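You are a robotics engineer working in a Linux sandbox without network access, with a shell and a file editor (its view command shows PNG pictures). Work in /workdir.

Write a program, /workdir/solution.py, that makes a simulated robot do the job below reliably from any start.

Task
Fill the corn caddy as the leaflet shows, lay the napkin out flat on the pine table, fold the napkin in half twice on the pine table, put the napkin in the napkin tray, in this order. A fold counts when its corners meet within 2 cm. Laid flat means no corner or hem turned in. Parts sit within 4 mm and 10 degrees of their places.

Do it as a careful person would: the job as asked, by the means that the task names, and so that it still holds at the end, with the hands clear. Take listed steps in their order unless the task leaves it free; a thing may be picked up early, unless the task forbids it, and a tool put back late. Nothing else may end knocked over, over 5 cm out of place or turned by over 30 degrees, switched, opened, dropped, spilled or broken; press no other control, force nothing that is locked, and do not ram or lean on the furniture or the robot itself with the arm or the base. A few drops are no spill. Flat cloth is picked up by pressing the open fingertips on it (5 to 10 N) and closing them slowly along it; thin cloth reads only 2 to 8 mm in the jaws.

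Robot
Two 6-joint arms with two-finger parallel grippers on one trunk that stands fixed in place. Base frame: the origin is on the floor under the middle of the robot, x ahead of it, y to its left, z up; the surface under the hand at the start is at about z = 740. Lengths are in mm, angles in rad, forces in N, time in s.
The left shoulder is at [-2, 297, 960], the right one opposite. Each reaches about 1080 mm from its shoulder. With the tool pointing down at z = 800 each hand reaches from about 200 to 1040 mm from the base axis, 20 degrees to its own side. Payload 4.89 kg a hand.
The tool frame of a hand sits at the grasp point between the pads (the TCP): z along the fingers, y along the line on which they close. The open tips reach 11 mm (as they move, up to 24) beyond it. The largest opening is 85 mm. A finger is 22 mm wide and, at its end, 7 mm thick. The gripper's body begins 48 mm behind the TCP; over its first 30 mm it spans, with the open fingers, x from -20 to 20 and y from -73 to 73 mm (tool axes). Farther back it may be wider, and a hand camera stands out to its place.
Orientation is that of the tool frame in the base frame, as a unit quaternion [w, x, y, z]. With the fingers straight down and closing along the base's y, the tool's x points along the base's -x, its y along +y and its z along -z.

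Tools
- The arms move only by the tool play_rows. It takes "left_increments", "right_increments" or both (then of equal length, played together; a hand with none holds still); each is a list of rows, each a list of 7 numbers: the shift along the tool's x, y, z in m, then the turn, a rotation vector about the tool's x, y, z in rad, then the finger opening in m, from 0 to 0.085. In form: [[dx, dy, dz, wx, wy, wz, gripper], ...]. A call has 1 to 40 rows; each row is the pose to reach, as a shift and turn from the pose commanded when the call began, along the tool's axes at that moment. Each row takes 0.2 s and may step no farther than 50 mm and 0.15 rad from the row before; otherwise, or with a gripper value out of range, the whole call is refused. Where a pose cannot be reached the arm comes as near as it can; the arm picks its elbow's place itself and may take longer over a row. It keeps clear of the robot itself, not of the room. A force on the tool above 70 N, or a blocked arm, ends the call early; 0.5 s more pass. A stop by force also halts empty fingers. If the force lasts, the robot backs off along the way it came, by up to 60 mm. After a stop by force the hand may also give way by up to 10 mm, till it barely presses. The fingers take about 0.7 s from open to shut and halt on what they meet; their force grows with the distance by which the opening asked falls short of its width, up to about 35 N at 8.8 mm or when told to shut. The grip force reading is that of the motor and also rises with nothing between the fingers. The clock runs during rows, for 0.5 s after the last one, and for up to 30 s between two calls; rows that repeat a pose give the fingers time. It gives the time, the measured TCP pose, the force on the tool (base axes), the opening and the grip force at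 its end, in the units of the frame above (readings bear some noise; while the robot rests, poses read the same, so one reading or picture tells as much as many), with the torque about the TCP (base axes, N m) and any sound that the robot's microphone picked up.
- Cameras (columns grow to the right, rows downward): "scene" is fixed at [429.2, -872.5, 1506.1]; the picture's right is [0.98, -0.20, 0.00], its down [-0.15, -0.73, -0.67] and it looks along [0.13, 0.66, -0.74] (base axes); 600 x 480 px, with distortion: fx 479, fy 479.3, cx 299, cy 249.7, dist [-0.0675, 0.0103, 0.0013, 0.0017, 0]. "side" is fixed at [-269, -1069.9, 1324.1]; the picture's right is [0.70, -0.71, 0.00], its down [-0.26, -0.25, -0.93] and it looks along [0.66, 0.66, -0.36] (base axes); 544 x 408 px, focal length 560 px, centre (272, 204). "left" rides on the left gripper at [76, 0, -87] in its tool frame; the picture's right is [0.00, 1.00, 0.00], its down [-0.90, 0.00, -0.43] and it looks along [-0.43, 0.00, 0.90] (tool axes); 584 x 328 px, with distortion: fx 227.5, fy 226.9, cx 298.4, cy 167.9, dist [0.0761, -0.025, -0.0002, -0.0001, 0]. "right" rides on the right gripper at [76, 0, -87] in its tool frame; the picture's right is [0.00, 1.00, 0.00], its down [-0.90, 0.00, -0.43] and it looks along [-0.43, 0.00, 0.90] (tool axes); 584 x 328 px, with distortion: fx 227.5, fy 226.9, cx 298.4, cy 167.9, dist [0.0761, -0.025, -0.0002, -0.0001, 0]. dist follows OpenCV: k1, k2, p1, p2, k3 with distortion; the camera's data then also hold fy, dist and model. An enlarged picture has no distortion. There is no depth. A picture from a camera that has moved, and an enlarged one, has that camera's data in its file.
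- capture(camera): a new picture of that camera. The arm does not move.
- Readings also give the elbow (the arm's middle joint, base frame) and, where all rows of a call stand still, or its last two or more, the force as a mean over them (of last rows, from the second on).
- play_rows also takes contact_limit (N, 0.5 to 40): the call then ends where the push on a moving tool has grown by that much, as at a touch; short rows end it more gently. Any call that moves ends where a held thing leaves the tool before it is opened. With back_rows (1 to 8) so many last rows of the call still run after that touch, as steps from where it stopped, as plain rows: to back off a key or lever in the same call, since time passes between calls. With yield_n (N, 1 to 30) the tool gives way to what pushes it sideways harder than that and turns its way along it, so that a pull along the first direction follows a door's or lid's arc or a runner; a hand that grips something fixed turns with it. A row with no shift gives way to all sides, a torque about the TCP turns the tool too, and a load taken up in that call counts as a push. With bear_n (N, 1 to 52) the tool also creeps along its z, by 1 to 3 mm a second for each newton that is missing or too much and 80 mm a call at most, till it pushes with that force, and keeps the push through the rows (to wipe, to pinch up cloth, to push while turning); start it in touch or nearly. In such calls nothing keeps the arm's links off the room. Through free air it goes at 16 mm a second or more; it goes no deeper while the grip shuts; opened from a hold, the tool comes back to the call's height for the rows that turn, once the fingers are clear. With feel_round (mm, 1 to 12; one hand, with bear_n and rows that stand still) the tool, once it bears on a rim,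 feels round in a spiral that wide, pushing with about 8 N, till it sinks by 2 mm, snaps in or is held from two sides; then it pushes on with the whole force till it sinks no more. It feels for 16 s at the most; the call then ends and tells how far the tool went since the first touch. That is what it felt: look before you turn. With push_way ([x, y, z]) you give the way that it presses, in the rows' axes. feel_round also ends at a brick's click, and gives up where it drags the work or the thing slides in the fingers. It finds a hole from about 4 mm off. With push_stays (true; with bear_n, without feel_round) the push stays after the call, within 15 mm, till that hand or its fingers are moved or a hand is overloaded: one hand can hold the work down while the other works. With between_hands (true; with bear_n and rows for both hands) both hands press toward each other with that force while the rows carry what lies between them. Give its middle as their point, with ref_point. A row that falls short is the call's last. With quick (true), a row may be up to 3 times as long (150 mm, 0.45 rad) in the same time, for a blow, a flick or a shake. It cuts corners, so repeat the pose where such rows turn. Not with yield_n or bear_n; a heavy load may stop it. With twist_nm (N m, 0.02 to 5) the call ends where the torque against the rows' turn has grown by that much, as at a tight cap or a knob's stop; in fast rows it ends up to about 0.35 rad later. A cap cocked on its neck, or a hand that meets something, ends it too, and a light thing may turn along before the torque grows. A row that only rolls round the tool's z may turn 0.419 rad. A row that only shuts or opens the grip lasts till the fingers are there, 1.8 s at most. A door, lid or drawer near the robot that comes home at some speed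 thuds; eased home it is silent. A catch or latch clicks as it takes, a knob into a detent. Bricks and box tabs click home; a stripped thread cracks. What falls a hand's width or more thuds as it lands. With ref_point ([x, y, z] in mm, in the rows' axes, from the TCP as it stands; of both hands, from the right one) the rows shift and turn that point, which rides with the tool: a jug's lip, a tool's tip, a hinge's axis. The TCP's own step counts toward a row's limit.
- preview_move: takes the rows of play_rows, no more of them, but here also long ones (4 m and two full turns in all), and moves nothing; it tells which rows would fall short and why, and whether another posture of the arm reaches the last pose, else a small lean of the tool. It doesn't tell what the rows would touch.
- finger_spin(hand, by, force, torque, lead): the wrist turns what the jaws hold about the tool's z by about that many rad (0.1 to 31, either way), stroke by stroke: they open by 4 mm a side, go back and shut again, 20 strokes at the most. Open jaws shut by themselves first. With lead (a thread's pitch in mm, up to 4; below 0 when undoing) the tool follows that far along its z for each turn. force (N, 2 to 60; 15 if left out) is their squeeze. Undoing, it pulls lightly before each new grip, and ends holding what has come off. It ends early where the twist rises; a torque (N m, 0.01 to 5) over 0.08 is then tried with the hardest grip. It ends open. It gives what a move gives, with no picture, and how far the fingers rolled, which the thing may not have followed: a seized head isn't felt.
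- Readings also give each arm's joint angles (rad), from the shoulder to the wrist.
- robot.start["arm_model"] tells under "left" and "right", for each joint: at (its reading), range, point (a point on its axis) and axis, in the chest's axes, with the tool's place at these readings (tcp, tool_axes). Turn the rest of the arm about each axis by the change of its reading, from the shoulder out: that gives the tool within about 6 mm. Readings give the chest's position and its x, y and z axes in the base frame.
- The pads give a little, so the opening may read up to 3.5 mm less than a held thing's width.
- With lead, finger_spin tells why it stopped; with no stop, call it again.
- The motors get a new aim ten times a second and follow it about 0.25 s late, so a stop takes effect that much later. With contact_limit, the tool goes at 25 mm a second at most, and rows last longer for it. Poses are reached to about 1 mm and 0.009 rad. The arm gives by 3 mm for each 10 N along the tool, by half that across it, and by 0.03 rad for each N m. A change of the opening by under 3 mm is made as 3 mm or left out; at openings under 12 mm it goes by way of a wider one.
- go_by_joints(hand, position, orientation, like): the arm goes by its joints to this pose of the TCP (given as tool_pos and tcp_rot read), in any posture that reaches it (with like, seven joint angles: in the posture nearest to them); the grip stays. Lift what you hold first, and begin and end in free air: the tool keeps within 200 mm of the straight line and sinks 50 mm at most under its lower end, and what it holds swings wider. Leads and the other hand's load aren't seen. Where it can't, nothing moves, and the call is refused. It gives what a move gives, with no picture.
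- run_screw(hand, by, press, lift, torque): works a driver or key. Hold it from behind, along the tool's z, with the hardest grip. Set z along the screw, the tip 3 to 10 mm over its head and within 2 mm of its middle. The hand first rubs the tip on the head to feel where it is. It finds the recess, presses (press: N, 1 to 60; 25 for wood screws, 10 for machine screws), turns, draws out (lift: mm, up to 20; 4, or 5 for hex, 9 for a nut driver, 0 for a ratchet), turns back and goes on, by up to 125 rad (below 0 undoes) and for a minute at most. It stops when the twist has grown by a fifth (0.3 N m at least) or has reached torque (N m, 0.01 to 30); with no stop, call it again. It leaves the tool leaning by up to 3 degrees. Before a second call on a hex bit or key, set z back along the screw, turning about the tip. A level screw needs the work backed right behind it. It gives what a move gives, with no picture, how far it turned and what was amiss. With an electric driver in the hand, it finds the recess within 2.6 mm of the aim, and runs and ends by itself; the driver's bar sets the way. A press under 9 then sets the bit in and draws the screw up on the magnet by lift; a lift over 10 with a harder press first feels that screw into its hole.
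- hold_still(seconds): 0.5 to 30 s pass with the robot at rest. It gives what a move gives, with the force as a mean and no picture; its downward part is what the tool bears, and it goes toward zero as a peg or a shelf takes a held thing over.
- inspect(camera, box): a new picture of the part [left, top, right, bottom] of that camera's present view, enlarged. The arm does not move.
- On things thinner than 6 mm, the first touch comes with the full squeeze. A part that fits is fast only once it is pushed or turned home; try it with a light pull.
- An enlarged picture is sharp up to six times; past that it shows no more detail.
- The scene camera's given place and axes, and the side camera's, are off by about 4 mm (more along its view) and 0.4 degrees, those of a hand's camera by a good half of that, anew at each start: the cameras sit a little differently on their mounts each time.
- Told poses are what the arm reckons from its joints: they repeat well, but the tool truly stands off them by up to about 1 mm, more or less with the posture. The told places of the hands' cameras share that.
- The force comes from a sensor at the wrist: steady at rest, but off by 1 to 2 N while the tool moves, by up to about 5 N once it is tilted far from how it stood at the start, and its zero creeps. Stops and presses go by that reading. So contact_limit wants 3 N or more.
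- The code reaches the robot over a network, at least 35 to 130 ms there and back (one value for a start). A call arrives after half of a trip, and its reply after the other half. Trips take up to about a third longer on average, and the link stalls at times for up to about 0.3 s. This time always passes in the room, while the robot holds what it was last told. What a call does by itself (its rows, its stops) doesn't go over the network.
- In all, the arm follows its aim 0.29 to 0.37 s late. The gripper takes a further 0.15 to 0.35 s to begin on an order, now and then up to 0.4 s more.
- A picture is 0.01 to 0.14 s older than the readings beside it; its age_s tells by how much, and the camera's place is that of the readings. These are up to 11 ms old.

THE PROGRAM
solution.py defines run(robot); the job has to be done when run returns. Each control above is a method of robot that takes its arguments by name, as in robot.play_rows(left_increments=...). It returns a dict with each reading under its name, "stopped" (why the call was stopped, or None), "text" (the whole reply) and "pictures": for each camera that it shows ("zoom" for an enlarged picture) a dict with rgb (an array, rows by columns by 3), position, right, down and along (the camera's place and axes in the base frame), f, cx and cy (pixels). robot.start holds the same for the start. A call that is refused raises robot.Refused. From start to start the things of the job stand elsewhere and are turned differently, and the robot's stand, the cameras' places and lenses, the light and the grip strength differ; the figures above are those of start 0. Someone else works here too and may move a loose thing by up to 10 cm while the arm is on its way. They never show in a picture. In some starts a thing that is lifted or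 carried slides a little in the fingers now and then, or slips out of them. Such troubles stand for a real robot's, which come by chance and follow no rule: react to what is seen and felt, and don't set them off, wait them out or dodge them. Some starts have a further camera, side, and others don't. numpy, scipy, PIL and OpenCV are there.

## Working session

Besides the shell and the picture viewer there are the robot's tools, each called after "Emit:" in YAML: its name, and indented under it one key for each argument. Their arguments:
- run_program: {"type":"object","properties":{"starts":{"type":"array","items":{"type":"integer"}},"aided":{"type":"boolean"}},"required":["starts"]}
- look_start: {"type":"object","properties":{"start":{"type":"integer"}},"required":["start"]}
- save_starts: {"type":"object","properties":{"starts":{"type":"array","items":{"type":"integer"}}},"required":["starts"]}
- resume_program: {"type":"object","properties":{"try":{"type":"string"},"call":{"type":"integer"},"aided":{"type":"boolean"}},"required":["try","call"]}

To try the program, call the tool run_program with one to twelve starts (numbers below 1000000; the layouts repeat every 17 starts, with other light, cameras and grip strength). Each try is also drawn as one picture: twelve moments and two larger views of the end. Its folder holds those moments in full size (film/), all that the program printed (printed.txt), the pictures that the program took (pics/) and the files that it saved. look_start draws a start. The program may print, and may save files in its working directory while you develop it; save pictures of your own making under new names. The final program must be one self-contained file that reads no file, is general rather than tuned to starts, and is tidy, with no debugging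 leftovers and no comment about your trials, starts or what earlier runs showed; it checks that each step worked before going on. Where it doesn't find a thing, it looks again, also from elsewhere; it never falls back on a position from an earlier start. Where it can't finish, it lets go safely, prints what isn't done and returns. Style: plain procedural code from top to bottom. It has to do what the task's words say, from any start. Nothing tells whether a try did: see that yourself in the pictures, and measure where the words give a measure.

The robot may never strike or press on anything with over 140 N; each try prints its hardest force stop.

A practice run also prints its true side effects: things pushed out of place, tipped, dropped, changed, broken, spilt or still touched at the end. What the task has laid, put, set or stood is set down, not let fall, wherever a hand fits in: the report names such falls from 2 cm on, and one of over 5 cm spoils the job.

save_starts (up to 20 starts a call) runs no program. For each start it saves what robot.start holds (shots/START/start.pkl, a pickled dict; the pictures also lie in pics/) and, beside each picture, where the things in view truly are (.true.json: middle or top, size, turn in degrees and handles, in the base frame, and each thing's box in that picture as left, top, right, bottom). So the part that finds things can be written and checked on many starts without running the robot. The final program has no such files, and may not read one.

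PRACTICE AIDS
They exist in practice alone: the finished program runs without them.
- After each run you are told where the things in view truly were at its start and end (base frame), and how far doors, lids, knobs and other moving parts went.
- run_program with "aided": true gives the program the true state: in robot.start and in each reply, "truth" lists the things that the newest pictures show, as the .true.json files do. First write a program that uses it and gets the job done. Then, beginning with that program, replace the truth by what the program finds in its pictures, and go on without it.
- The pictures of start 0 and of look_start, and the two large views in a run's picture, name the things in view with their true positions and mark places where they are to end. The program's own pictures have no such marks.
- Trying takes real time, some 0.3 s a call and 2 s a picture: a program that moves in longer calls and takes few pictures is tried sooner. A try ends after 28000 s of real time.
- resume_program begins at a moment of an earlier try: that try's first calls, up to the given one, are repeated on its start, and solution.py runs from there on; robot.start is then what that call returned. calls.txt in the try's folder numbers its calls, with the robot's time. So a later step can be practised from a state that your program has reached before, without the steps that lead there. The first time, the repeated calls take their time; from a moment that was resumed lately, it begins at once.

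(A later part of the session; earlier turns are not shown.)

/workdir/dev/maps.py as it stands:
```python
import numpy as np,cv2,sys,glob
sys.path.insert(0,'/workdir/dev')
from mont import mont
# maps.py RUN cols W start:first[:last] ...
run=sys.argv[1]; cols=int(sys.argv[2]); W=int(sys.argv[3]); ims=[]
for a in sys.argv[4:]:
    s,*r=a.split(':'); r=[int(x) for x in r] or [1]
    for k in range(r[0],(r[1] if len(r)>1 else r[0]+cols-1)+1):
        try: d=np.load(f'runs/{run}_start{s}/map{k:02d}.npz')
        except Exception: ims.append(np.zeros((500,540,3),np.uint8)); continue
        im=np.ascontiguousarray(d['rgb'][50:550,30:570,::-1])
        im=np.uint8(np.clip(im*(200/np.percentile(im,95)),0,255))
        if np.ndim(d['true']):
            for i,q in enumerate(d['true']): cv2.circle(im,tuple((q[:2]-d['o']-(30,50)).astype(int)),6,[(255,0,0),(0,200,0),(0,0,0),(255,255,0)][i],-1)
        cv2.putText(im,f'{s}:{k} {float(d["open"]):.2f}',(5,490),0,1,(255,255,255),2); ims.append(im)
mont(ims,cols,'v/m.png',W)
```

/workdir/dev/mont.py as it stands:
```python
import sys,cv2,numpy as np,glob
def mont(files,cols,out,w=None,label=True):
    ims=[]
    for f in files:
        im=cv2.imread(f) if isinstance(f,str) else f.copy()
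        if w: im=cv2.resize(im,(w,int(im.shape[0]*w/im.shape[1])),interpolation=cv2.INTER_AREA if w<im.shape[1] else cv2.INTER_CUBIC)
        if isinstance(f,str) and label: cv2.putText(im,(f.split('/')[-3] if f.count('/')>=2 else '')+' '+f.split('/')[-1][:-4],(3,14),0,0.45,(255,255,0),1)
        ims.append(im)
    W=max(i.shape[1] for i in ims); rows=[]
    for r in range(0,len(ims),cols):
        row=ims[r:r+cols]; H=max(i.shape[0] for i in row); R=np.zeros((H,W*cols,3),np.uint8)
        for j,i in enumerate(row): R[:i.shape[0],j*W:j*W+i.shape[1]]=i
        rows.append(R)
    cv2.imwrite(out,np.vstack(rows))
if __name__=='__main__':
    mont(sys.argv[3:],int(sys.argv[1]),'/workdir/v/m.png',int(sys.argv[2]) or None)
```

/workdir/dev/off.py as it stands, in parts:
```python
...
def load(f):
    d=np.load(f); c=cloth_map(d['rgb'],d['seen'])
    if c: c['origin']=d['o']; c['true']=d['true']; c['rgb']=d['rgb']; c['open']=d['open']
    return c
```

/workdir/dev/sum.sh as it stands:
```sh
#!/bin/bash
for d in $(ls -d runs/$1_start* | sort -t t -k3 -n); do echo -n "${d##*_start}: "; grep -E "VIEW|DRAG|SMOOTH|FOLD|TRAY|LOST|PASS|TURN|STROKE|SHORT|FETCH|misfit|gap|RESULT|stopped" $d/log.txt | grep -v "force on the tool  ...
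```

View /workdir/v/m.png

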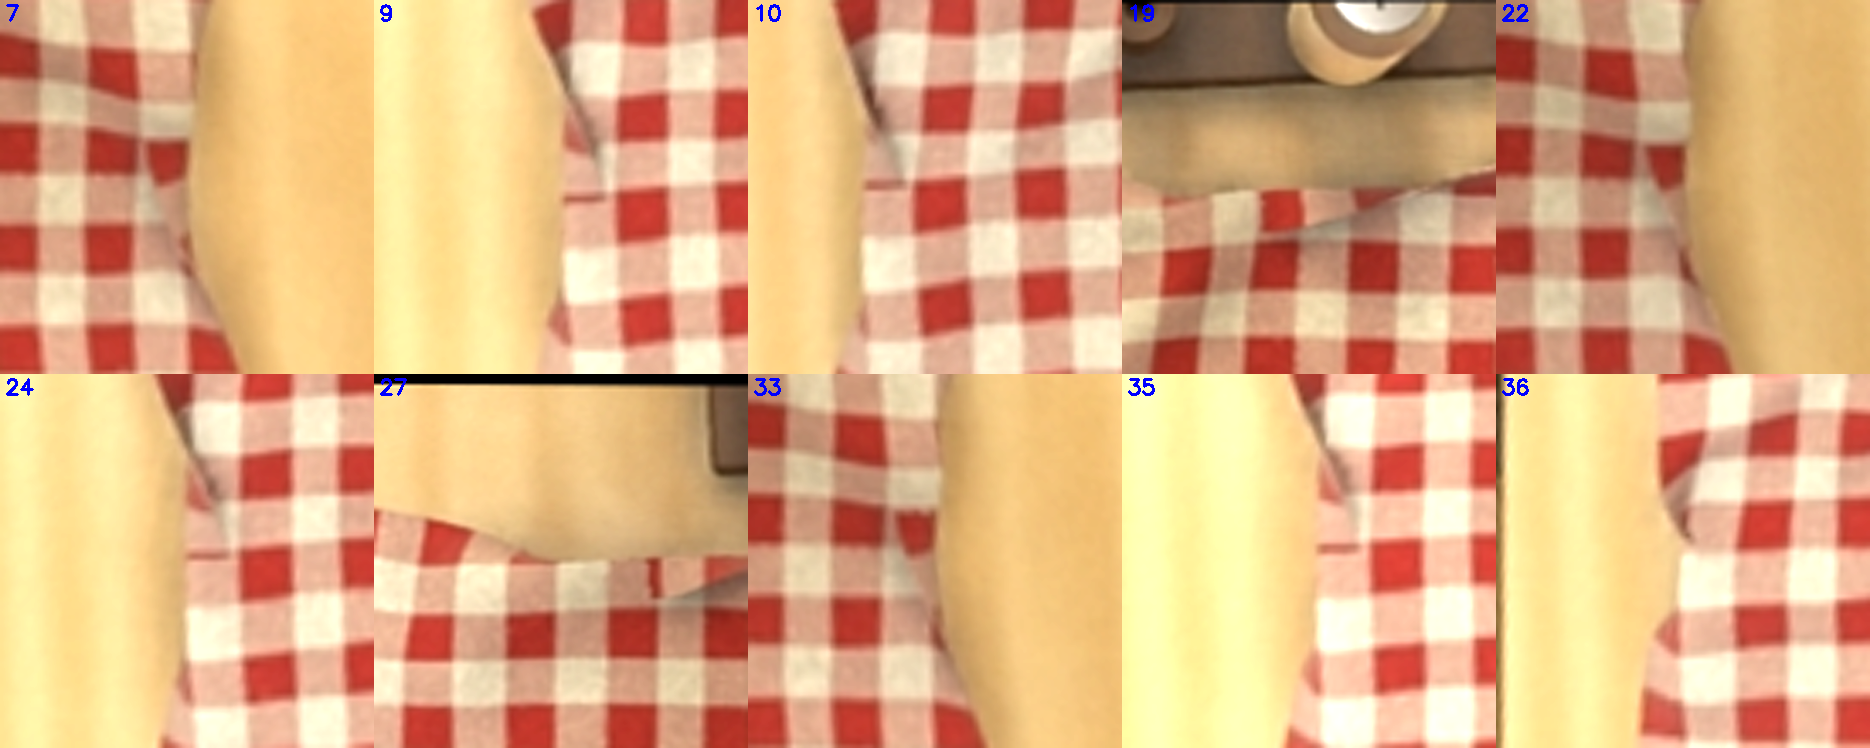

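View /workdir/v/m2.png

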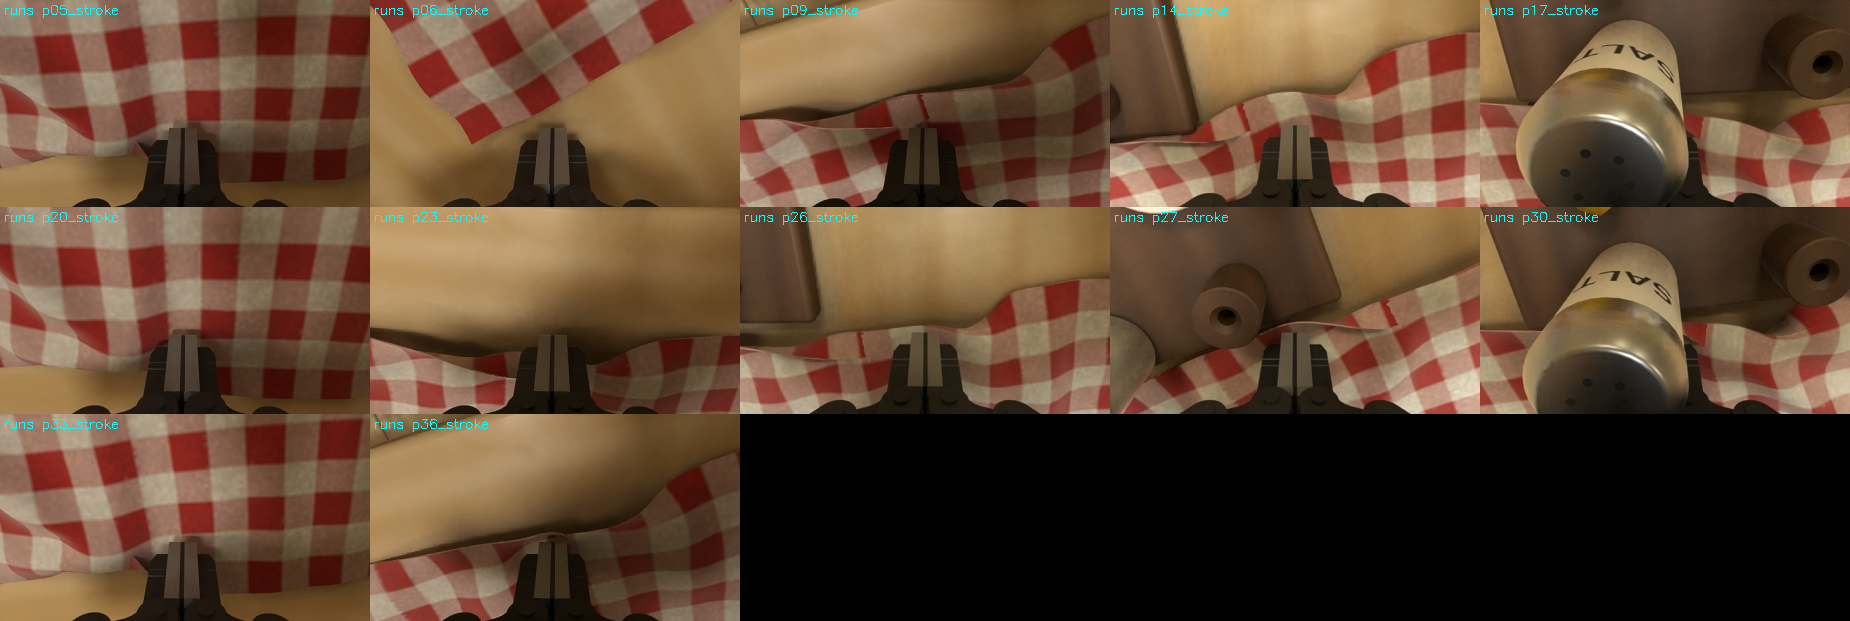

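```bash
cd /workdir; python3 dev/maps.py 057 6 300 11:5:29 14:23:27 >/dev/null 2>&1; grep -E 'PASS|STROKE|VIEW' runs/057_start11/log.txt | cut -d' ' -f2- | sed -E 's/ real [0-9]+//; s/array//' | tr '\n' ';' | cut -c1-2500
```

```text
VIEW 1=0.24   ;PASS (([ 0.7, -0.7]), False, True);VIEW 2=0.47   ;PASS (([ 0.7, -0.7]), False, False);VIEW 3=0.57   ;PASS (([1. , 0.2]), False, False);VIEW 4=0.66   ;PASS (([1., 0.]), False, False);VIEW 5=0.72   ;PASS (([ 1., -0.]), False, False);VIEW 6=0.78   ;PASS (([ 1., -0.]), True, False);VIEW 7=0.84   ;VIEW 8=0.98 (0.97) f14/13 z [1,5,19,2];STROKE [275. 158.] [-7. 15.] 39.0;STROKE [616. 162.] [ 5. 15.] 116.0;STROKE [ 286. -154.] [-15.   1.] 75.0;STROKE [ 620. -171.] [ 8. -8.] 53.0;VIEW 9=0.97 (0.97) f12/7 z [1,6,18,1];PASS (([-1. ,  0.1]), True, False);VIEW 10=0.88 (0.89)  z [1,10,12,1];PASS (([1., 0.]), True, False);VIEW 11=0.82   ;PASS (([ 1., -0.]), True, False);VIEW 12=0.81   ;VIEW 13=0.92 (0.92) f18/8 z [2,8,3,1];STROKE [299.  58.] [-19.   5.] 86.0;STROKE [300. 174.] [-17.   9.] 28.0;STROKE [ 621. -179.] [17. -6.] 42.0;STROKE [300. -12.] [-18.  -0.] 88.0;VIEW 14=0.88   ;PASS (([-1.,  0.]), True, False);VIEW 15=0.88 (0.87)  ;PASS (([1., 0.]), True, False);VIEW 16=0.84   ;VIEW 17=0.95 (0.95) f29/4 z [6,6,2,1];PASS (([-1., -0.]), True, False);VIEW 18=0.84   ;PASS (([ 1., -0.]), True, False);VIEW 19=0.78   ;VIEW 20=0.91 (0.91) f20/3 z [2,6,4,1];STROKE [310.  31.] [-21.   1.] 95.0;STROKE [308. 122.] [-20.   1.] 87.0;STROKE [ 631. -176.] [16. -3.] 45.0;STROKE [630. -43.] [16. -3.] 172.0;VIEW 21=0.87  f32/3 ;PASS (([-1. , -0.1]), True, False);VIEW 22=0.86   ;PASS (([1., 0.]), True, False);VIEW 23=0.83   ;VIEW 24=0.98 (0.96) f25/3 z [5,8,1,1];PASS (([-1.,  0.]), True, False);VIEW 25=0.85   ;PASS (([ 1., -0.]), True, False);VIEW 26=0.79   ;VIEW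 27=0.95 (0.94) f15/2 z [5,8,1,1];STROKE [309. 170.] [-17.   9.] 34.0;STROKE [ 629. -182.] [17. -4.] 40.0;STROKE [631. -41.] [16.  3.] 168.0;STROKE [306. 104.] [-16.   1.] 96.0;VIEW 28=0.92 (0.92) f20/2 z [5,7,3,1];PASS (([-1., -0.]), True, False);VIEW 29=0.88   ;
```

View /workdir/v/m.png

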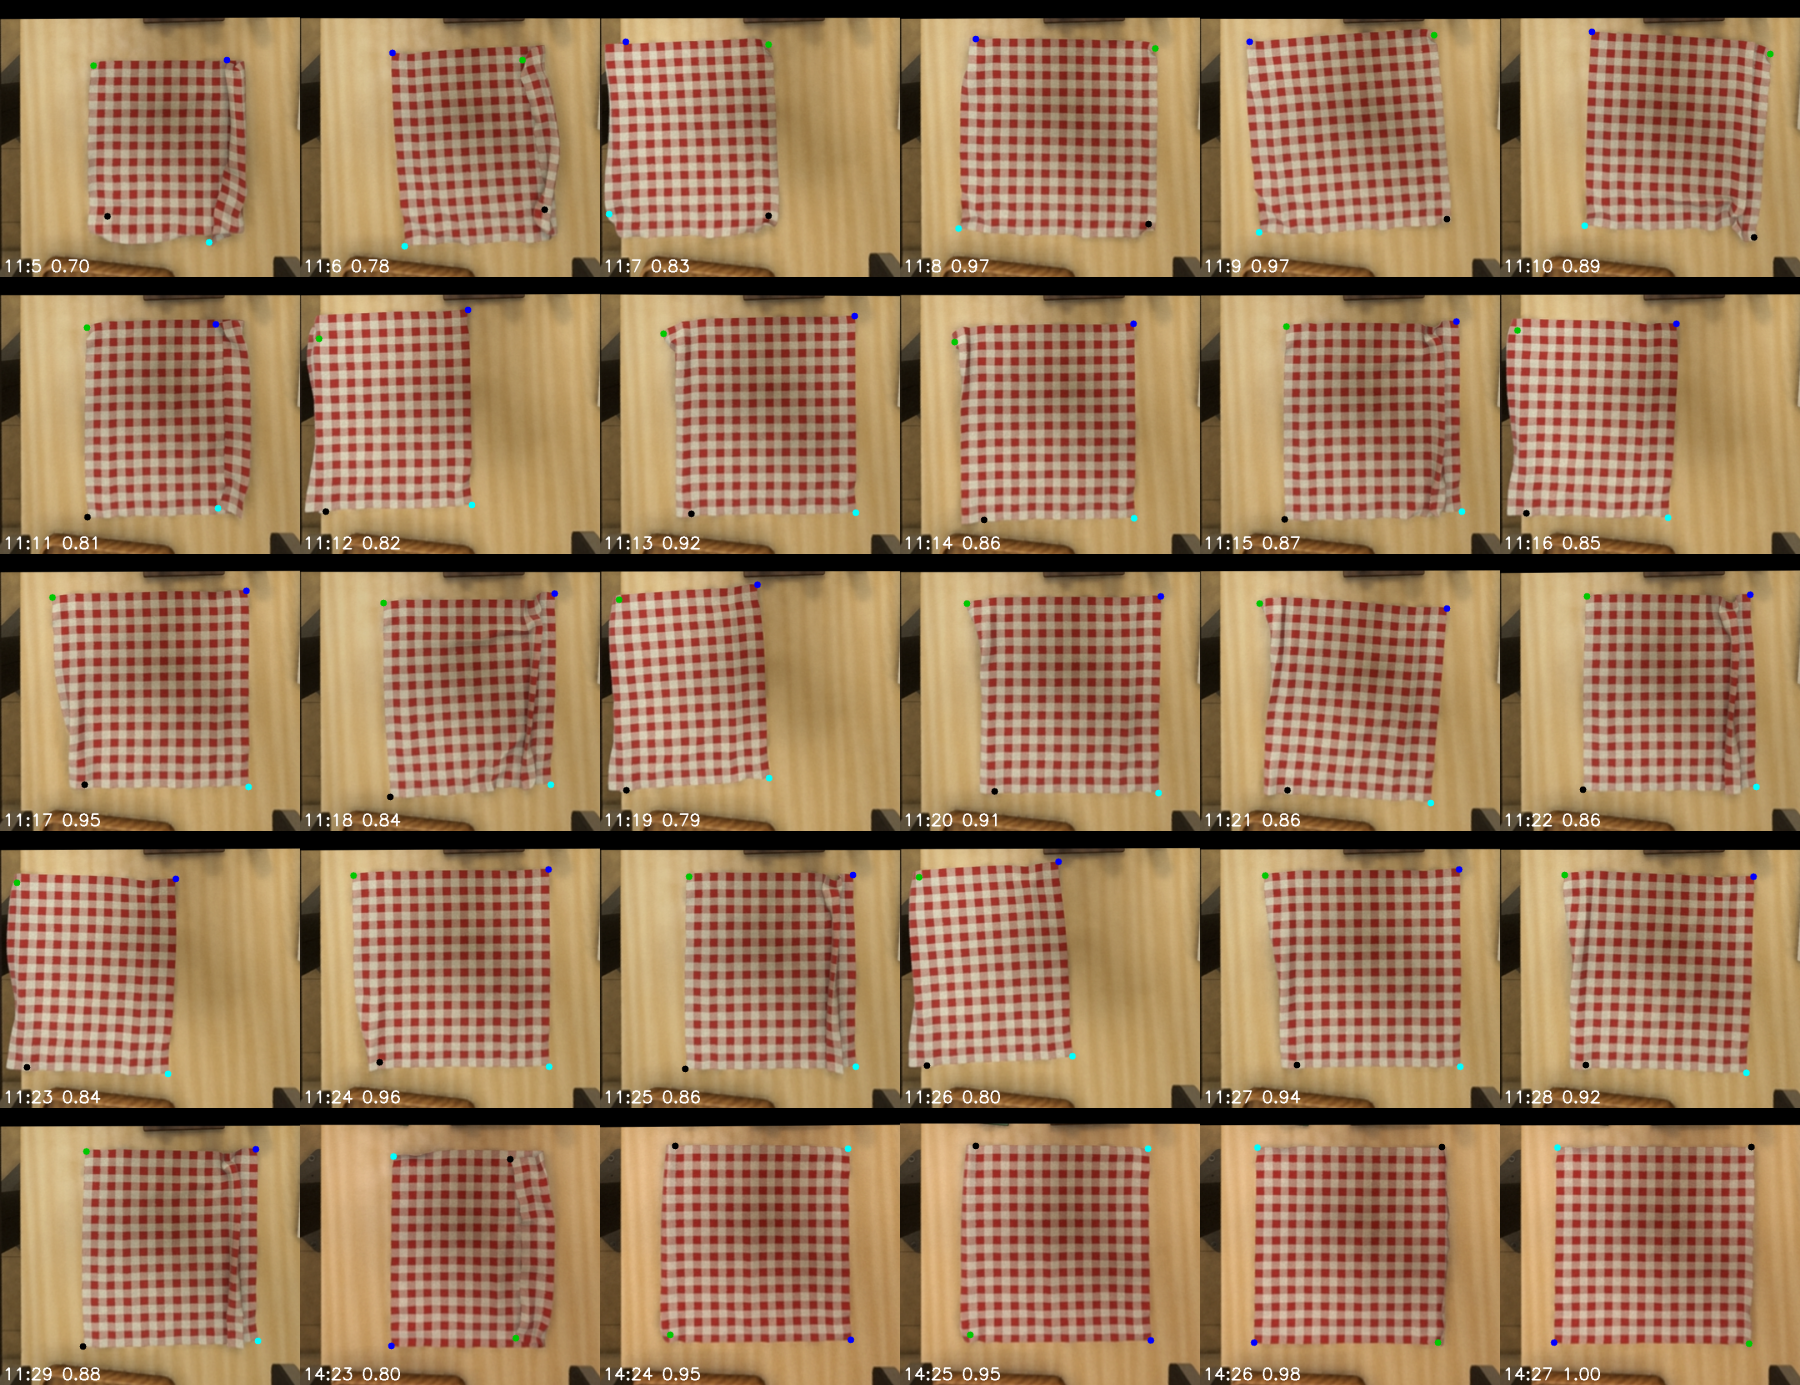

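```bash
cd /workdir; for s in 0 2 10 12 14 8 16; do echo "== $s"; awk '/FOLD1/{f=1; print prev} /PASS|TURN|RESULT/{f=0} /VIEW/{prev=$0} f' runs/057_start$s/log.txt | grep -E 'VIEW|gap|ears|overhang|faces|LOST|stopped|pinch|way' | sed -E 's/ real [0-9]+//; s/(pinch .) \S+/\1/; s/faces \S+/faces/' | cut -d' ' -f2- | cut -c1-150; done
```

```text
== 0
VIEW 5=0.98 (0.98) f3/3 z [1,1,1,1]
pinch 0 [2.0, 3.6]
VIEW 6=0.50   H [[-12,10,1],[11,-1,0]]
ears False False -8.5907
gap [11.  1.] [13.  4.]
VIEW 7=0.50   H [[-12,10,1],[11,-1,0]]
VIEW 9=0.99 (0.99) f2/3 z [1,1,1,1]
pinch 0 [2.0, 3.2]
VIEW 10=0.50   H [[4,1,0],[-4,-2,-4]]
ears False False -4.2
gap [4. 3.] [4. 4.]
VIEW 11=0.49   H [[3,1,0],[-3,-2,-5]]
overhang [14. 19.]
faces [1.5, 0.0] [[326,94,1],[323,93,1],[-4,85,18],[30,86,7]] 955
LOST [[348,56,774],[349,-87,773]] [1.5, 0.0]
VIEW 12=0.48   H [[3,0,0],[-62,-5,-7]]
VIEW 13=0.49   H [[3,0,0],[-62,-5,-7]]
VIEW 14=0.49   H [[3,0,0],[-62,-5,-7]]
VIEW 20=0.98 (0.97) f2/5 z [1,14,1,1]
pinch 0 [3.2, 2.0]
VIEW 21=0.50   H [[-14,-2,8],[0,1,-1]]
ears False False -4.9968996
gap [2. 2.] [4. 5.]
VIEW 22=0.50   H [[-14,-2,8],[-1,1,-1]]
overhang [15. 16.]
faces [2.0, 2.0] [[-11,80,32],[316,87,14],[330,89,6],[-11,82,31]] 1993
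VIEW 23=0.25   Q8 [[2,0,11],[-4,0,9],[3,0,5],[0,0,12]]
ears False -4.2
gap [ 6. -2.  2.  1.  8.  7.]
faces [2.8, 2.8] [[136,-84,11],[137,-78,9],[138,-87,3],[137,-81,12]] 2120
way 1 140 0
VIEW 24=0.25   Q10 [[0,0,7],[2,1,8],[0,-5,8],[-1,5,7]]
ears False -5.0
gap [ 2. -1.  3. -1.  5.  4.]
== 2
VIEW 8=0.98 (0.98) f5/6 z [2,1,1,1]
pinch 0 [3.6, 2.4]
VIEW 9=0.50   H [[-5,-2,-4],[11,4,-6]]
ears False False -3.5969
gap [2. 2.] [5. 6.]
VIEW 10=0.49   H [[-5,-2,-3],[9,6,-5]]
overhang [11. 15.]
VIEW 11=0.49   H [[-6,-2,-3],[9,6,-5]]
overhang [17. 19.]
faces [2.0, 2.0] [[318,97,7],[-17,75,39],[-18,68,40],[314,94,5]] 1292
VIEW 12=0.25   Q17 [[-2,6,3],[6,-2,11],[3,-8,9],[-6,4,2]]
ears False -3.5969
gap [ 3.  3.  8.  1.  8. 15.]
VIEW 13=0.26   Q17 [[-2,6,3],[6,-2,11],[3,-8,9],[-6,4,2]]
VIEW 18=0.97 (0.97) f2/4 z [1,8,4,10]
stopped play_rows stopped in row 4 (left hand): the held thing left the tool; the commanded pose is now the measured one
pinch 0 [4.8, 3.6]
VIEW 19=0.50   H [[-10,-5,5],[23,-3,-2]]
ears False False -13.984499
gap [9. 6.] [ 9. 10.]
VIEW 20=0.51   H [[-10,-5,5],[23,-3,-2]]
VIEW 23=1.00 (0.98) f2/6 z [6,1,1,1]
pinch 0 [3.2, 2.0]
VIEW 24=0.50   H [[9,-4,0],[-25,10,-7]]
ears True False -5.1969
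gap [7. 2.] [8. 8.]
VIEW 25=0.50   H [[9,-4,0],[-25,10,-7]]
== 10
VIEW 7=0.99 (0.98) f3/5 z [1,7,8,3]
pinch 0 [1.9, 4.3]
stopped play_rows stopped in row 4 (right hand): the held thing left the tool; the commanded pose is now the measured one
pinch 1 [1.9, 5.6]
VIEW 8=0.50   H [[0,2,2],[3,0,-10]]
ears False False -3.1969
gap [4. 0.] [3. 3.]
VIEW 9=0.49   H [[0,3,1],[3,-1,-11]]
overhang [16. 19.]
faces [1.9, 1.9] [[329,79,6],[-6,84,22],[-8,84,25],[329,82,8]] 1184
VIEW 10=0.25   Q19 [[6,-1,3],[-10,0,12],[-2,0,5],[6,1,5]]
ears False -11.0
gap [ 16. -10.   4.   1.  16.  17.]
VIEW 11=0.26   Q19 [[6,-1,3],[-10,0,12],[-2,0,5],[6,1,5]]
VIEW 15=0.98 (0.97) f4/3 z [1,2,6,1]
pinch 0 [4.7, 2.8]
VIEW 16=0.50   H [[1,-5,7],[0,-4,-2]]
ears False False -7.0
gap [0. 0.] [4. 6.]
VIEW 17=0.50   H [[1,-4,7],[-1,-4,-3]]
overhang [15. 14.]
faces [1.9, 1.9] [[-11,77,29],[-12,80,33],[326,84,8],[325,88,1]] 1936
VIEW 18=0.25   Q9 [[-2,-3,7],[0,0,6],[2,0,5],[0,3,1]]
ears False -6.0
gap [ 6.  1.  6.  1.  7. 13.]
faces [2.8, 2.8] [[146,-72,7],[148,-76,6],[149,-76,5],[153,-75,1]] 2058
way 1 140 0
VIEW 19=0.26   Q13 [[4,2,7],[4,-2,8],[-1,-2,7],[-8,2,7]]
ears False -4.9968996
gap [ 5. -1.  2.  9.  9. 13.]
== 12
VIEW 5=0.99 (1.00) f3/3 z [2,1,5,1]
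pinch 0 [2.2, 2.2]
VIEW 6=0.50   H [[-3,1,-3],[10,1,1]]
ears False False -2.8
gap [0. 9.] [9. 4.]
VIEW 7=0.50   H [[-3,1,-2],[10,1,5]]
overhang [ 9. 16.]
VIEW 8=0.50   H [[-3,0,-2],[9,1,6]]
overhang [16. 19.]
faces [2.2, 2.2] [[-14,81,33],[322,91,4],[325,91,6],[-16,76,38]] 738
VIEW 9=0.25   Q13 [[0,0,7],[-4,3,2],[-2,2,3],[6,-5,3]]
ears False -3.5969
gap [ 5.  2.  3.  2.  6. 12.]
faces [2.9, 2.9] [[150,-75,8],[153,-72,3],[153,-75,4],[146,-81,3]] 884
way 1 140 0
VIEW 10=0.25   Q18 [[6,-2,7],[-6,8,8],[-4,0,7],[6,-6,8]]
ears False -5.3938
gap [14. -5.  3.  9. 14. 19.]
VIEW 11 none
VIEW 12=0.27   Q18 [[6,-2,7],[-6,8,8],[-4,0,7],[6,-6,8]]
VIEW 25=0.96 (0.98) f3/4 z [4,1,7,7]
pinch 0 [3.6, 2.2]
VIEW 26=0.49   H [[-6,-1,-7],[12,1,4]]
ears False False -3.5969
gap [2. 7.] [6. 4.]
VIEW 27=0.48   H [[-5,-2,-7],[11,2,9]]
overhang [11. 16.]
VIEW 28=0.48   H [[-5,-2,-7],[9,3,8]]
overhang [16. 17.]
faces [2.2, 2.2] [[325,97,8],[-13,72,34],[-14,75,34],[320,95,1]] 2912
VIEW 29=0.25   Q16 [[0,4,5],[2,-5,11],[2,-2,15],[-4,3,1]]
ears False -4.2
gap [ 2.  3.  4. -1.  4. 11.]
faces [2.9, 2.9] [[153,-75,4],[145,-76,11],[150,-73,14],[152,-71,1]] 3024
way 1 140 0
VIEW 30=0.25   Q15 [[-2,-3,12],[0,-2,7],[-2,0,7],[4,5,20]]
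ears False -6.1969
gap [ 8. -4.  6.  3.  8. 13.]
== 14
VIEW 4=0.99 (0.99) f2/4 z [1,12,3,1]
pinch 0 [2.0, 4.0]
VIEW 5=0.50   H [[-4,0,-4],[5,3,1]]
ears False False -14.990698
gap [2. 8.] [ 7. 11.]
VIEW 6=0.50   H [[-4,0,-4],[5,3,1]]
VIEW 15=0.99 (0.98) f4/6 z [3,8,4,1]
pinch 0 [2.0, 4.0]
VIEW 16=0.50   H [[7,4,-10],[-4,1,2]]
ears False False -2.1969
gap [2. 2.] [3. 5.]
VIEW 17=0.50   H [[8,3,-10],[-4,1,1]]
overhang [17. 18.]
faces [2.0, 2.0] [[328,83,1],[320,80,11],[-6,86,24],[-5,85,22]] 1912
VIEW 18=0.25   Q19 [[10,0,1],[3,-4,11],[-4,2,3],[-8,2,8]]
ears False -12.393799
gap [ 19. -11.   3.   2.  19.  20.]
VIEW 19=0.26   Q19 [[10,0,1],[3,-4,11],[-4,2,3],[-8,2,8]]
VIEW 27=1.00 (1.00) f6/4 z [1,11,12,7]
pinch 0 [4.0, 5.2]
VIEW 28=0.51   H [[-9,2,17],[7,-15,2]]
ears False False -7.5906997
gap [1. 4.] [12.  8.]
VIEW 29=0.50   H [[-9,2,17],[8,-18,6]]
overhang [15. 17.]
faces [2.0, 2.0] [[-6,84,22],[322,77,18],[331,75,1],[-3,71,17]] 2844
VIEW 30=0.26   Q21 [[-2,1,11],[2,5,13],[7,2,1],[-8,-7,12]]
ears False -10.0
gap [16. -8. 11. -1. 17. 19.]
VIEW 31=0.26   Q21 [[-2,1,11],[2,5,13],[7,2,1],[-8,-7,12]]
== 8
VIEW 7=0.99 (1.00) f1/4 z [3,1,7,9]
pinch 0 [4.1, 2.0]
VIEW 8=0.50   H [[-3,2,-5],[5,-1,8]]
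ears False False -2.8
gap [1. 5.] [4. 4.]
VIEW 9=0.50   H [[-2,1,-5],[4,-1,15]]
overhang [16. 17.]
faces [2.0, 2.0] [[-9,78,29],[328,89,4],[331,88,9],[-1,71,17]] 786
VIEW 10=0.25   Q16 [[2,-2,16],[-1,3,1],[2,3,1],[-2,-5,2]]
ears False -3.5969
gap [ 3.  2.  6.  1.  5. 12.]
faces [2.7, 2.7] [[151,-73,15],[153,-77,1],[153,-80,1],[145,-76,2]] 925
way 1 140 0
VIEW 11=0.25   Q14 [[-2,-1,7],[-4,0,19],[0,-6,20],[5,6,16]]
ears False -3.5969
gap [ 4.  0.  4.  3.  6. 10.]
== 16
VIEW 13=1.00 (1.00) f3/2 z [1,1,1,5]
pinch 0 [3.6, 4.8]
VIEW 14=0.50   H [[2,0,0],[-11,1,4]]
ears False False -2.8
gap [0. 5.] [5. 2.]
VIEW 15=0.50   H [[2,0,0],[-6,-1,-1]]
overhang [14. 16.]
faces [2.0, 2.0] [[-9,89,25],[-7,91,24],[331,91,1],[329,91,1]] 1504
VIEW 16=0.25   Q12 [[-3,4,3],[-4,4,2],[4,-4,2],[2,-4,1]]
ears False -6.1969
gap [ 6. -6.  3.  5.  6. 11.]
faces [2.8, 3.2] [[157,-69,3],[157,-69,3],[151,-78,2],[151,-76,1]] 1660
way 1 140 0
VIEW 17=0.25   Q8 [[-1,2,7],[0,0,8],[1,-4,11],[1,2,12]]
ears False -3.5969
gap [ 5.  2.  4.  3.  5. 14.]
```

```bash
cd /workdir; python3 - <<'E'
import numpy as np,cv2
ims=[]
for s,k in ((0,5),(0,6),(0,11),(0,12),(14,4),(14,5),(2,18),(2,19),(2,23),(2,24),(12,5),(12,6)):
    d=np.load('runs/057_start%d/map%02d.npz'%(s,k)); c=d['true'][:,:2]-d['o']; m=(c.mean(0)+((0,0) if d['open']>.8 else (0,-85))).astype(int)
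    a=np.pad(d['rgb'],((200,200),(200,200),(0,0)))[m[1]:m[1]+400,m[0]:m[0]+400]; a=cv2.resize(a,None,fx=1.15,fy=1.15,interpolation=cv2.INTER_CUBIC)
    a=np.clip(a*1.25,0,255).astype(np.uint8)
    for p,col in zip(c,((0,0,255),(0,200,0),(0,0,0),(0,255,255))): cv2.circle(a,tuple(((p-m+200)*1.15).astype(int)),3,col,-1)
    cv2.putText(a,'%d:%d'%(s,k),(5,20),0,.7,(0,0,255),2); ims.append(a)
cv2.imwrite('v/m.png',np.vstack([np.hstack(ims[i:i+4]) for i in (0,4,8)])[...,::-1])
E
for d in runs/057_start* runs/053_start*; do awk -v d=$d '/FOLD2/{f=1} /TRAY|PASS|TURN/{f=0} f&&/overhang/{o=$3 $4 $5} f&&/under/{u=$6} f&&/faces/{print substr(d,6),o,u,$4 $5,$6}' $d/log.txt; done | python3 -c "
import sys,re
for l in sys.stdin:
    p=l.split(); u=eval(p[2]); f=eval(p[4]); i=[k for k in range(4) if u[k][0]<100]
    print(p[0],p[1],'under',[(u[k][0],u[k][2]) for k in i],p[3],'bite',[(f[k][0],f[k][2]) for k in i])"
```

```text
057_start0 [14.19.] under [(-56, -3), (-53, 2)] [1.5,0.0] bite [(-4, 18), (30, 7)]
057_start0 [15.16.] under [(-56, 2), (-57, 1)] [2.0,2.0] bite [(-11, 32), (-11, 31)]
057_start10 [16.19.] under [(-48, -1), (-51, 10)] [1.9,1.9] bite [(-6, 22), (-8, 25)]
057_start10 [15.14.] under [(-54, 0), (-53, 3)] [1.9,1.9] bite [(-11, 29), (-12, 33)]
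057_start12 [16.19.] under [(-61, -4), (-55, 1)] [2.2,2.2] bite [(-14, 33), (-16, 38)]
057_start12 [16.17.] under [(-49, 1), (-58, -9)] [2.2,2.2] bite [(-13, 34), (-14, 34)]
057_start13 [18.14.] under [(-53, -1), (-55, 0)] [2.1,2.1] bite [(-12, 31), (-13, 35)]
057_start14 [17.18.] under [(-55, 3), (-51, 2)] [2.0,2.0] bite [(-6, 24), (-5, 22)]
057_start14 [15.17.] under [(-41, 1), (-41, 6)] [2.0,2.0] bite [(-6, 22), (-3, 17)]
057_start16 [14.16.] under [(-58, 1), (-52, 2)] [2.0,2.0] bite [(-9, 25), (-7, 24)]
057_start2 [17.19.] under [(-51, 1), (-60, 6)] [2.0,2.0] bite [(-17, 39), (-18, 40)]
057_start3 [17.18.] under [(-54, 4), (-55, 0)] [2.0,2.0] bite [(-12, 31), (-12, 31)]
057_start7 [13.16.] under [(-57, -5), (-53, 3)] [2.0,2.0] bite [(-12, 32), (-11, 31)]
057_start8 [16.17.] under [(-56, -6), (-52, 9)] [2.0,2.0] bite [(-9, 29), (-1, 17)]
053_start34 [18.19.] under [(-56, -3), (-57, -2)] [2.0,1.6] bite [(-10, 29), (-8, 27)]
053_start35 [18.16.] under [(-57, 11), (-41, 1)] [2.0,2.0] bite [(-16, 37), (-4, 17)]
053_start37 [14.17.] under [(-57, -1), (-53, 2)] [1.9,1.9] bite [(-11, 28), (-10, 27)]
053_start38 [18.15.] under [(-58, -1), (-48, 0)] [2.0,2.0] bite [(-17, 41), (-10, 29)]
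053_start38 [16.13.] under [(-59, 3), (-54, 11)] [2.0,2.0] bite [(-12, 32), (-11, 30)]
053_start39 [16.17.] under [(-61, -4), (-57, 1)] [1.6,1.6] bite [(-7, 23), (1, 12)]
053_start39 [17.14.] under [(-55, 6), (-47, 0)] [2.0,2.0] bite [(-11, 30), (-5, 20)]
053_start41 [16.16.] under [(-53, -2), (-41, 6)] [2.0,2.0] bite [(-14, 34), (1, 11)]
053_start43 [18.18.] under [(-55, -9), (-53, -3)] [2.0,2.0] bite [(-13, 32), (-12, 31)]
053_start47 [16.19.] under [(-59, -2), (-52, 12)] [1.5,1.5] bite [(2, 12), (30, 11)]
053_start49 [17.17.] under [(-56, 6), (-55, 5)] [1.9,1.9] bite [(-6, 22), (-8, 24)]
```

View /workdir/v/m.png

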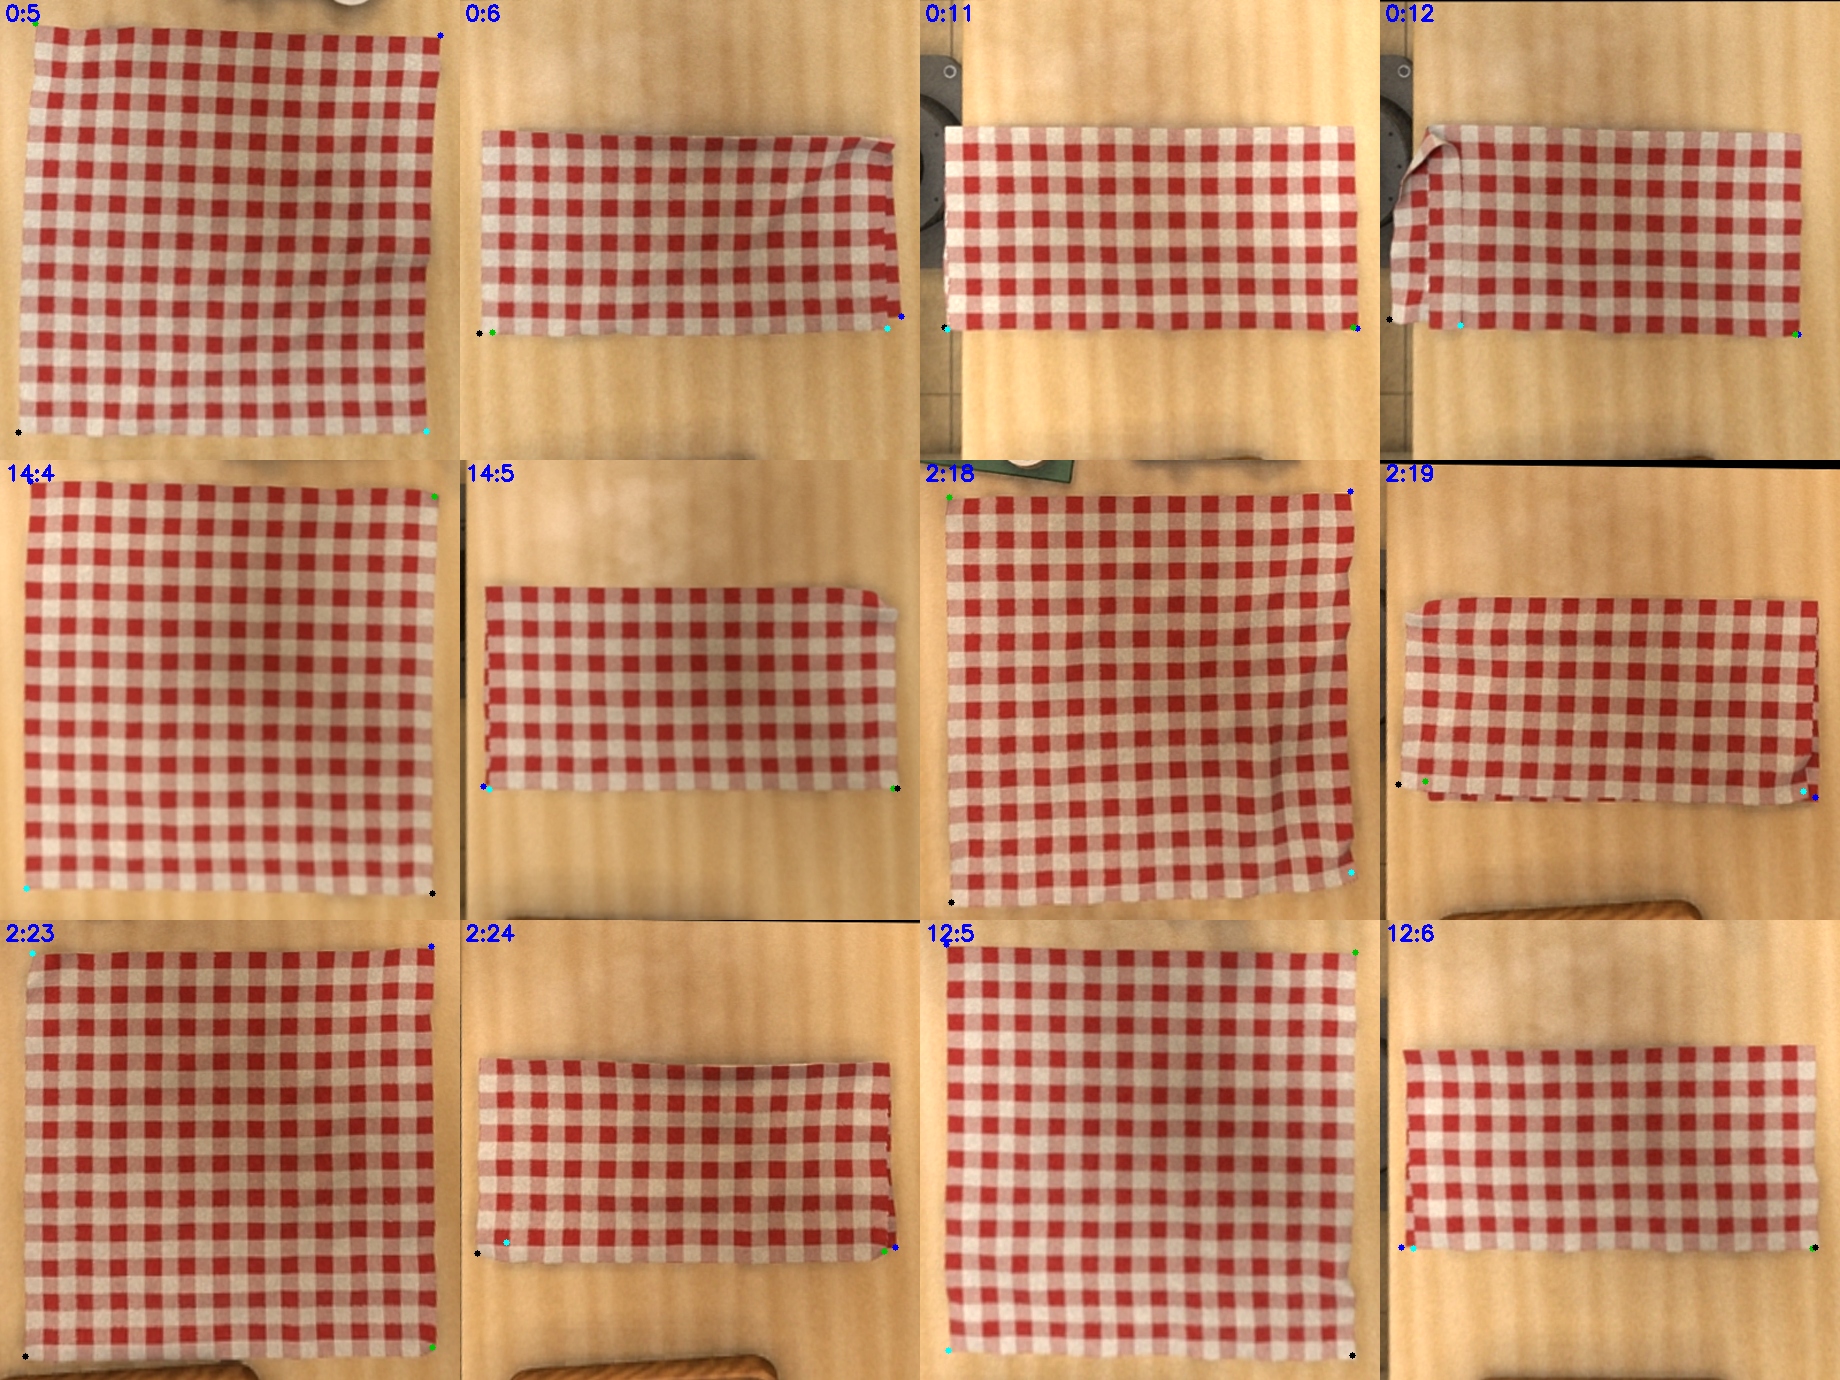

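```bash
cd /workdir; grep -B6 -A4 -E 'stopped.*(70|force)' runs/057_start16/log.txt | cut -c1-260 | head -40; for s in 0 2 14 12 10; do echo "== $s"; awk '/VIEW/{split($3,a,"="); v=$3; h=($0~/ H /)?"H":($0~/ Q/)?"Q":""; if(show){print " -> " v h; show=0}} /PASS|FETCH/&&h{printf "%s%s %s", v,h,($2=="FETCH"?"FETCH":$3 $4 $5 $6 $7); show=1} show&&/pinch|lifted/{printf " %s %s%s", $2, $(NF-1), $NF}' runs/057_start$s/log.txt; done; grep -h zero runs/057_start*/log.txt | python3 -c "
import sys,numpy as np
z=np.array([eval(l.split('zero ')[1]) for l in sys.stdin]); print(z.shape,z.mean(0).round(1),z.std(0).round(1),z[...,2].max(),z[...,2].min())"; python3 dev/maps.py 057 7 250 0:14:18 2:25:28 14:6:12 12:12:21 >/dev/null 2>&1
```

```text
13.8 calib [ 0.2  2.1 -3.9] [-0.01  0.03 -0.3 ] [0.88 0.32 0.85 0.27 0.87 0.16 0.84 0.21]
29.9 tray [442. 252.] met 0.52 [-0.   3.3] lane [534. -90.] width 419
31.8 VIEW 1=0.23    real 74
31.8 PASS (array([-1. ,  0.2]), False, True)
44.6 pinch 0 [[552,12,766],[522,-127,765]] [11.6, 4.8]
46.1 lifted [[550,14,791],[524,-128,792]] [8.8, 2.0]
51.0 stopped play_rows stopped in row 2 (right hand): the force on the tool changed by as much as was asked; the commanded pose now lies on the row's line, as far along as the tool got
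61.1 VIEW 2=0.61    real 235
61.1 PASS (array([ 0.5, -0.9]), True, False)
71.8 pinch 0 [[662,38,766],[408,-88,765]] [2.0, 2.0]
87.0 VIEW 3=0.60    real 353
--
97.8 under [[330,65,739],[329,-237,740]] [84.8, 84.8] [[-25,-174,5],[197,-121,4],[11,122,3],[-52,172,8]] 394
101.5 faces [[299,66,773],[298,-237,776]] [1.6, 0.0] [[6,-174,5],[228,-121,4],[42,123,3],[-11,166,32]] 406
101.5 LOST [[299,66,773],[298,-237,776]] [1.6, 0.0]
108.3 VIEW 4=0.64    real 423
108.3 PASS (array([1. , 0.1]), True, False)
121.5 pinch 0 [[335,70,765],[361,-245,765]] [2.4, 0.0]
129.8 stopped play_rows stopped in row 10 (right hand): the force on the tool passed its limit at 70 N (the readings are from after the stop); the commanded pose is now the measured one
131.2 pinch 1 [[336,69,767],[364,-240,765]] [2.4, 1.6]
133.6 LOST [[286,62,1100],[285,-242,1100]] [2.4, 0.0]
144.4 VIEW 5=0.38    real 566
144.4 PASS (array([-0.3, -1. ]), False, True)
== 0
7=0.50H (array([0.,-1.]),True,False) pinch [2.0,2.0] -> 8=0.80
14=0.49H (array([0.,-1.]),True,False) pinch [3.6,0.0] lifted [3.2,0.0] pinch [3.2,4.8] lifted [3.2,2.0] -> 15=0.27H
15=0.27H (array([1.,0.]),False,True) pinch [10.8,6.0] lifted [10.8,2.0] -> 16=0.24
== 2
13=0.26Q False13=0.26Q FETCH pinch [2.0,85.3] -> 14=0.36
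20=0.51H (array([0.,-1.]),True,False) pinch [2.0,3.2] lifted [2.0,1.5] -> 21=0.83
25=0.50H (array([0.,-1.]),True,False) pinch [2.8,2.0] -> 26=0.43H
26=0.43H (array([1.,-0.]),True,False) pinch [4.8,3.2] lifted [2.0,3.2] -> 27=0.47
== 14
6=0.50H (array([-0.,-1.]),True,False) pinch [5.6,3.2] lifted [2.0,2.9] -> 7=0.45
9=0.46H (array([1.,-0.1]),True, pinch [3.6,3.6] lifted [3.6,2.0] -> 10=0.28H
10=0.28H (array([1.,0.]),False,True) pinch [1.6,7.6] lifted [1.6,0.0] pinch [1.6,7.2] lifted [1.6,2.9] -> 11=0.32
19=0.26Q False19=0.26Q FETCH pinch [11.5,84.8] -> 20=0.53
31=0.26Q False31=0.26Q FETCH pinch [5.2,85.1] -> 32=0.34H
32=0.34H (array([-0.3,-1.]),False,False) pinch [2.0,4.9] lifted [2.0,2.0] -> 33=0.84
== 12
12=0.27Q False12=0.27Q FETCH pinch [3.6,85.3] -> 13=0.24H
13=0.24H (array([0.8,-0.6]),False,True) pinch [6.8,2.2] lifted [3.6,2.2] -> 14=0.23
15=0.24H False15=0.24H FETCH pinch [85.0,4.3] -> 16=0.29H
16=0.29H (array([0.8,0.6]),False,True) pinch [5.0,4.7] lifted [3.2,2.5] -> 17=0.23H
17=0.23H (array([1.,0.1]),False,True) pinch [6.5,2.9] lifted [6.5,2.9] -> 18=0.26
== 10
11=0.26Q False11=0.26Q FETCH pinch [84.9,5.6] -> 12=0.27
13=0.27H (array([1.,-0.1]),False, pinch [4.3,4.3] lifted [1.9,2.5] -> 14=0.82
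(80, 2, 3) [[ 0.1  0.1  0.3]
 [ 0.  -0.1  0.5]] [[0.5 0.6 0.5]
 [0.6 0.6 0.6]] 2.4 -0.7
```

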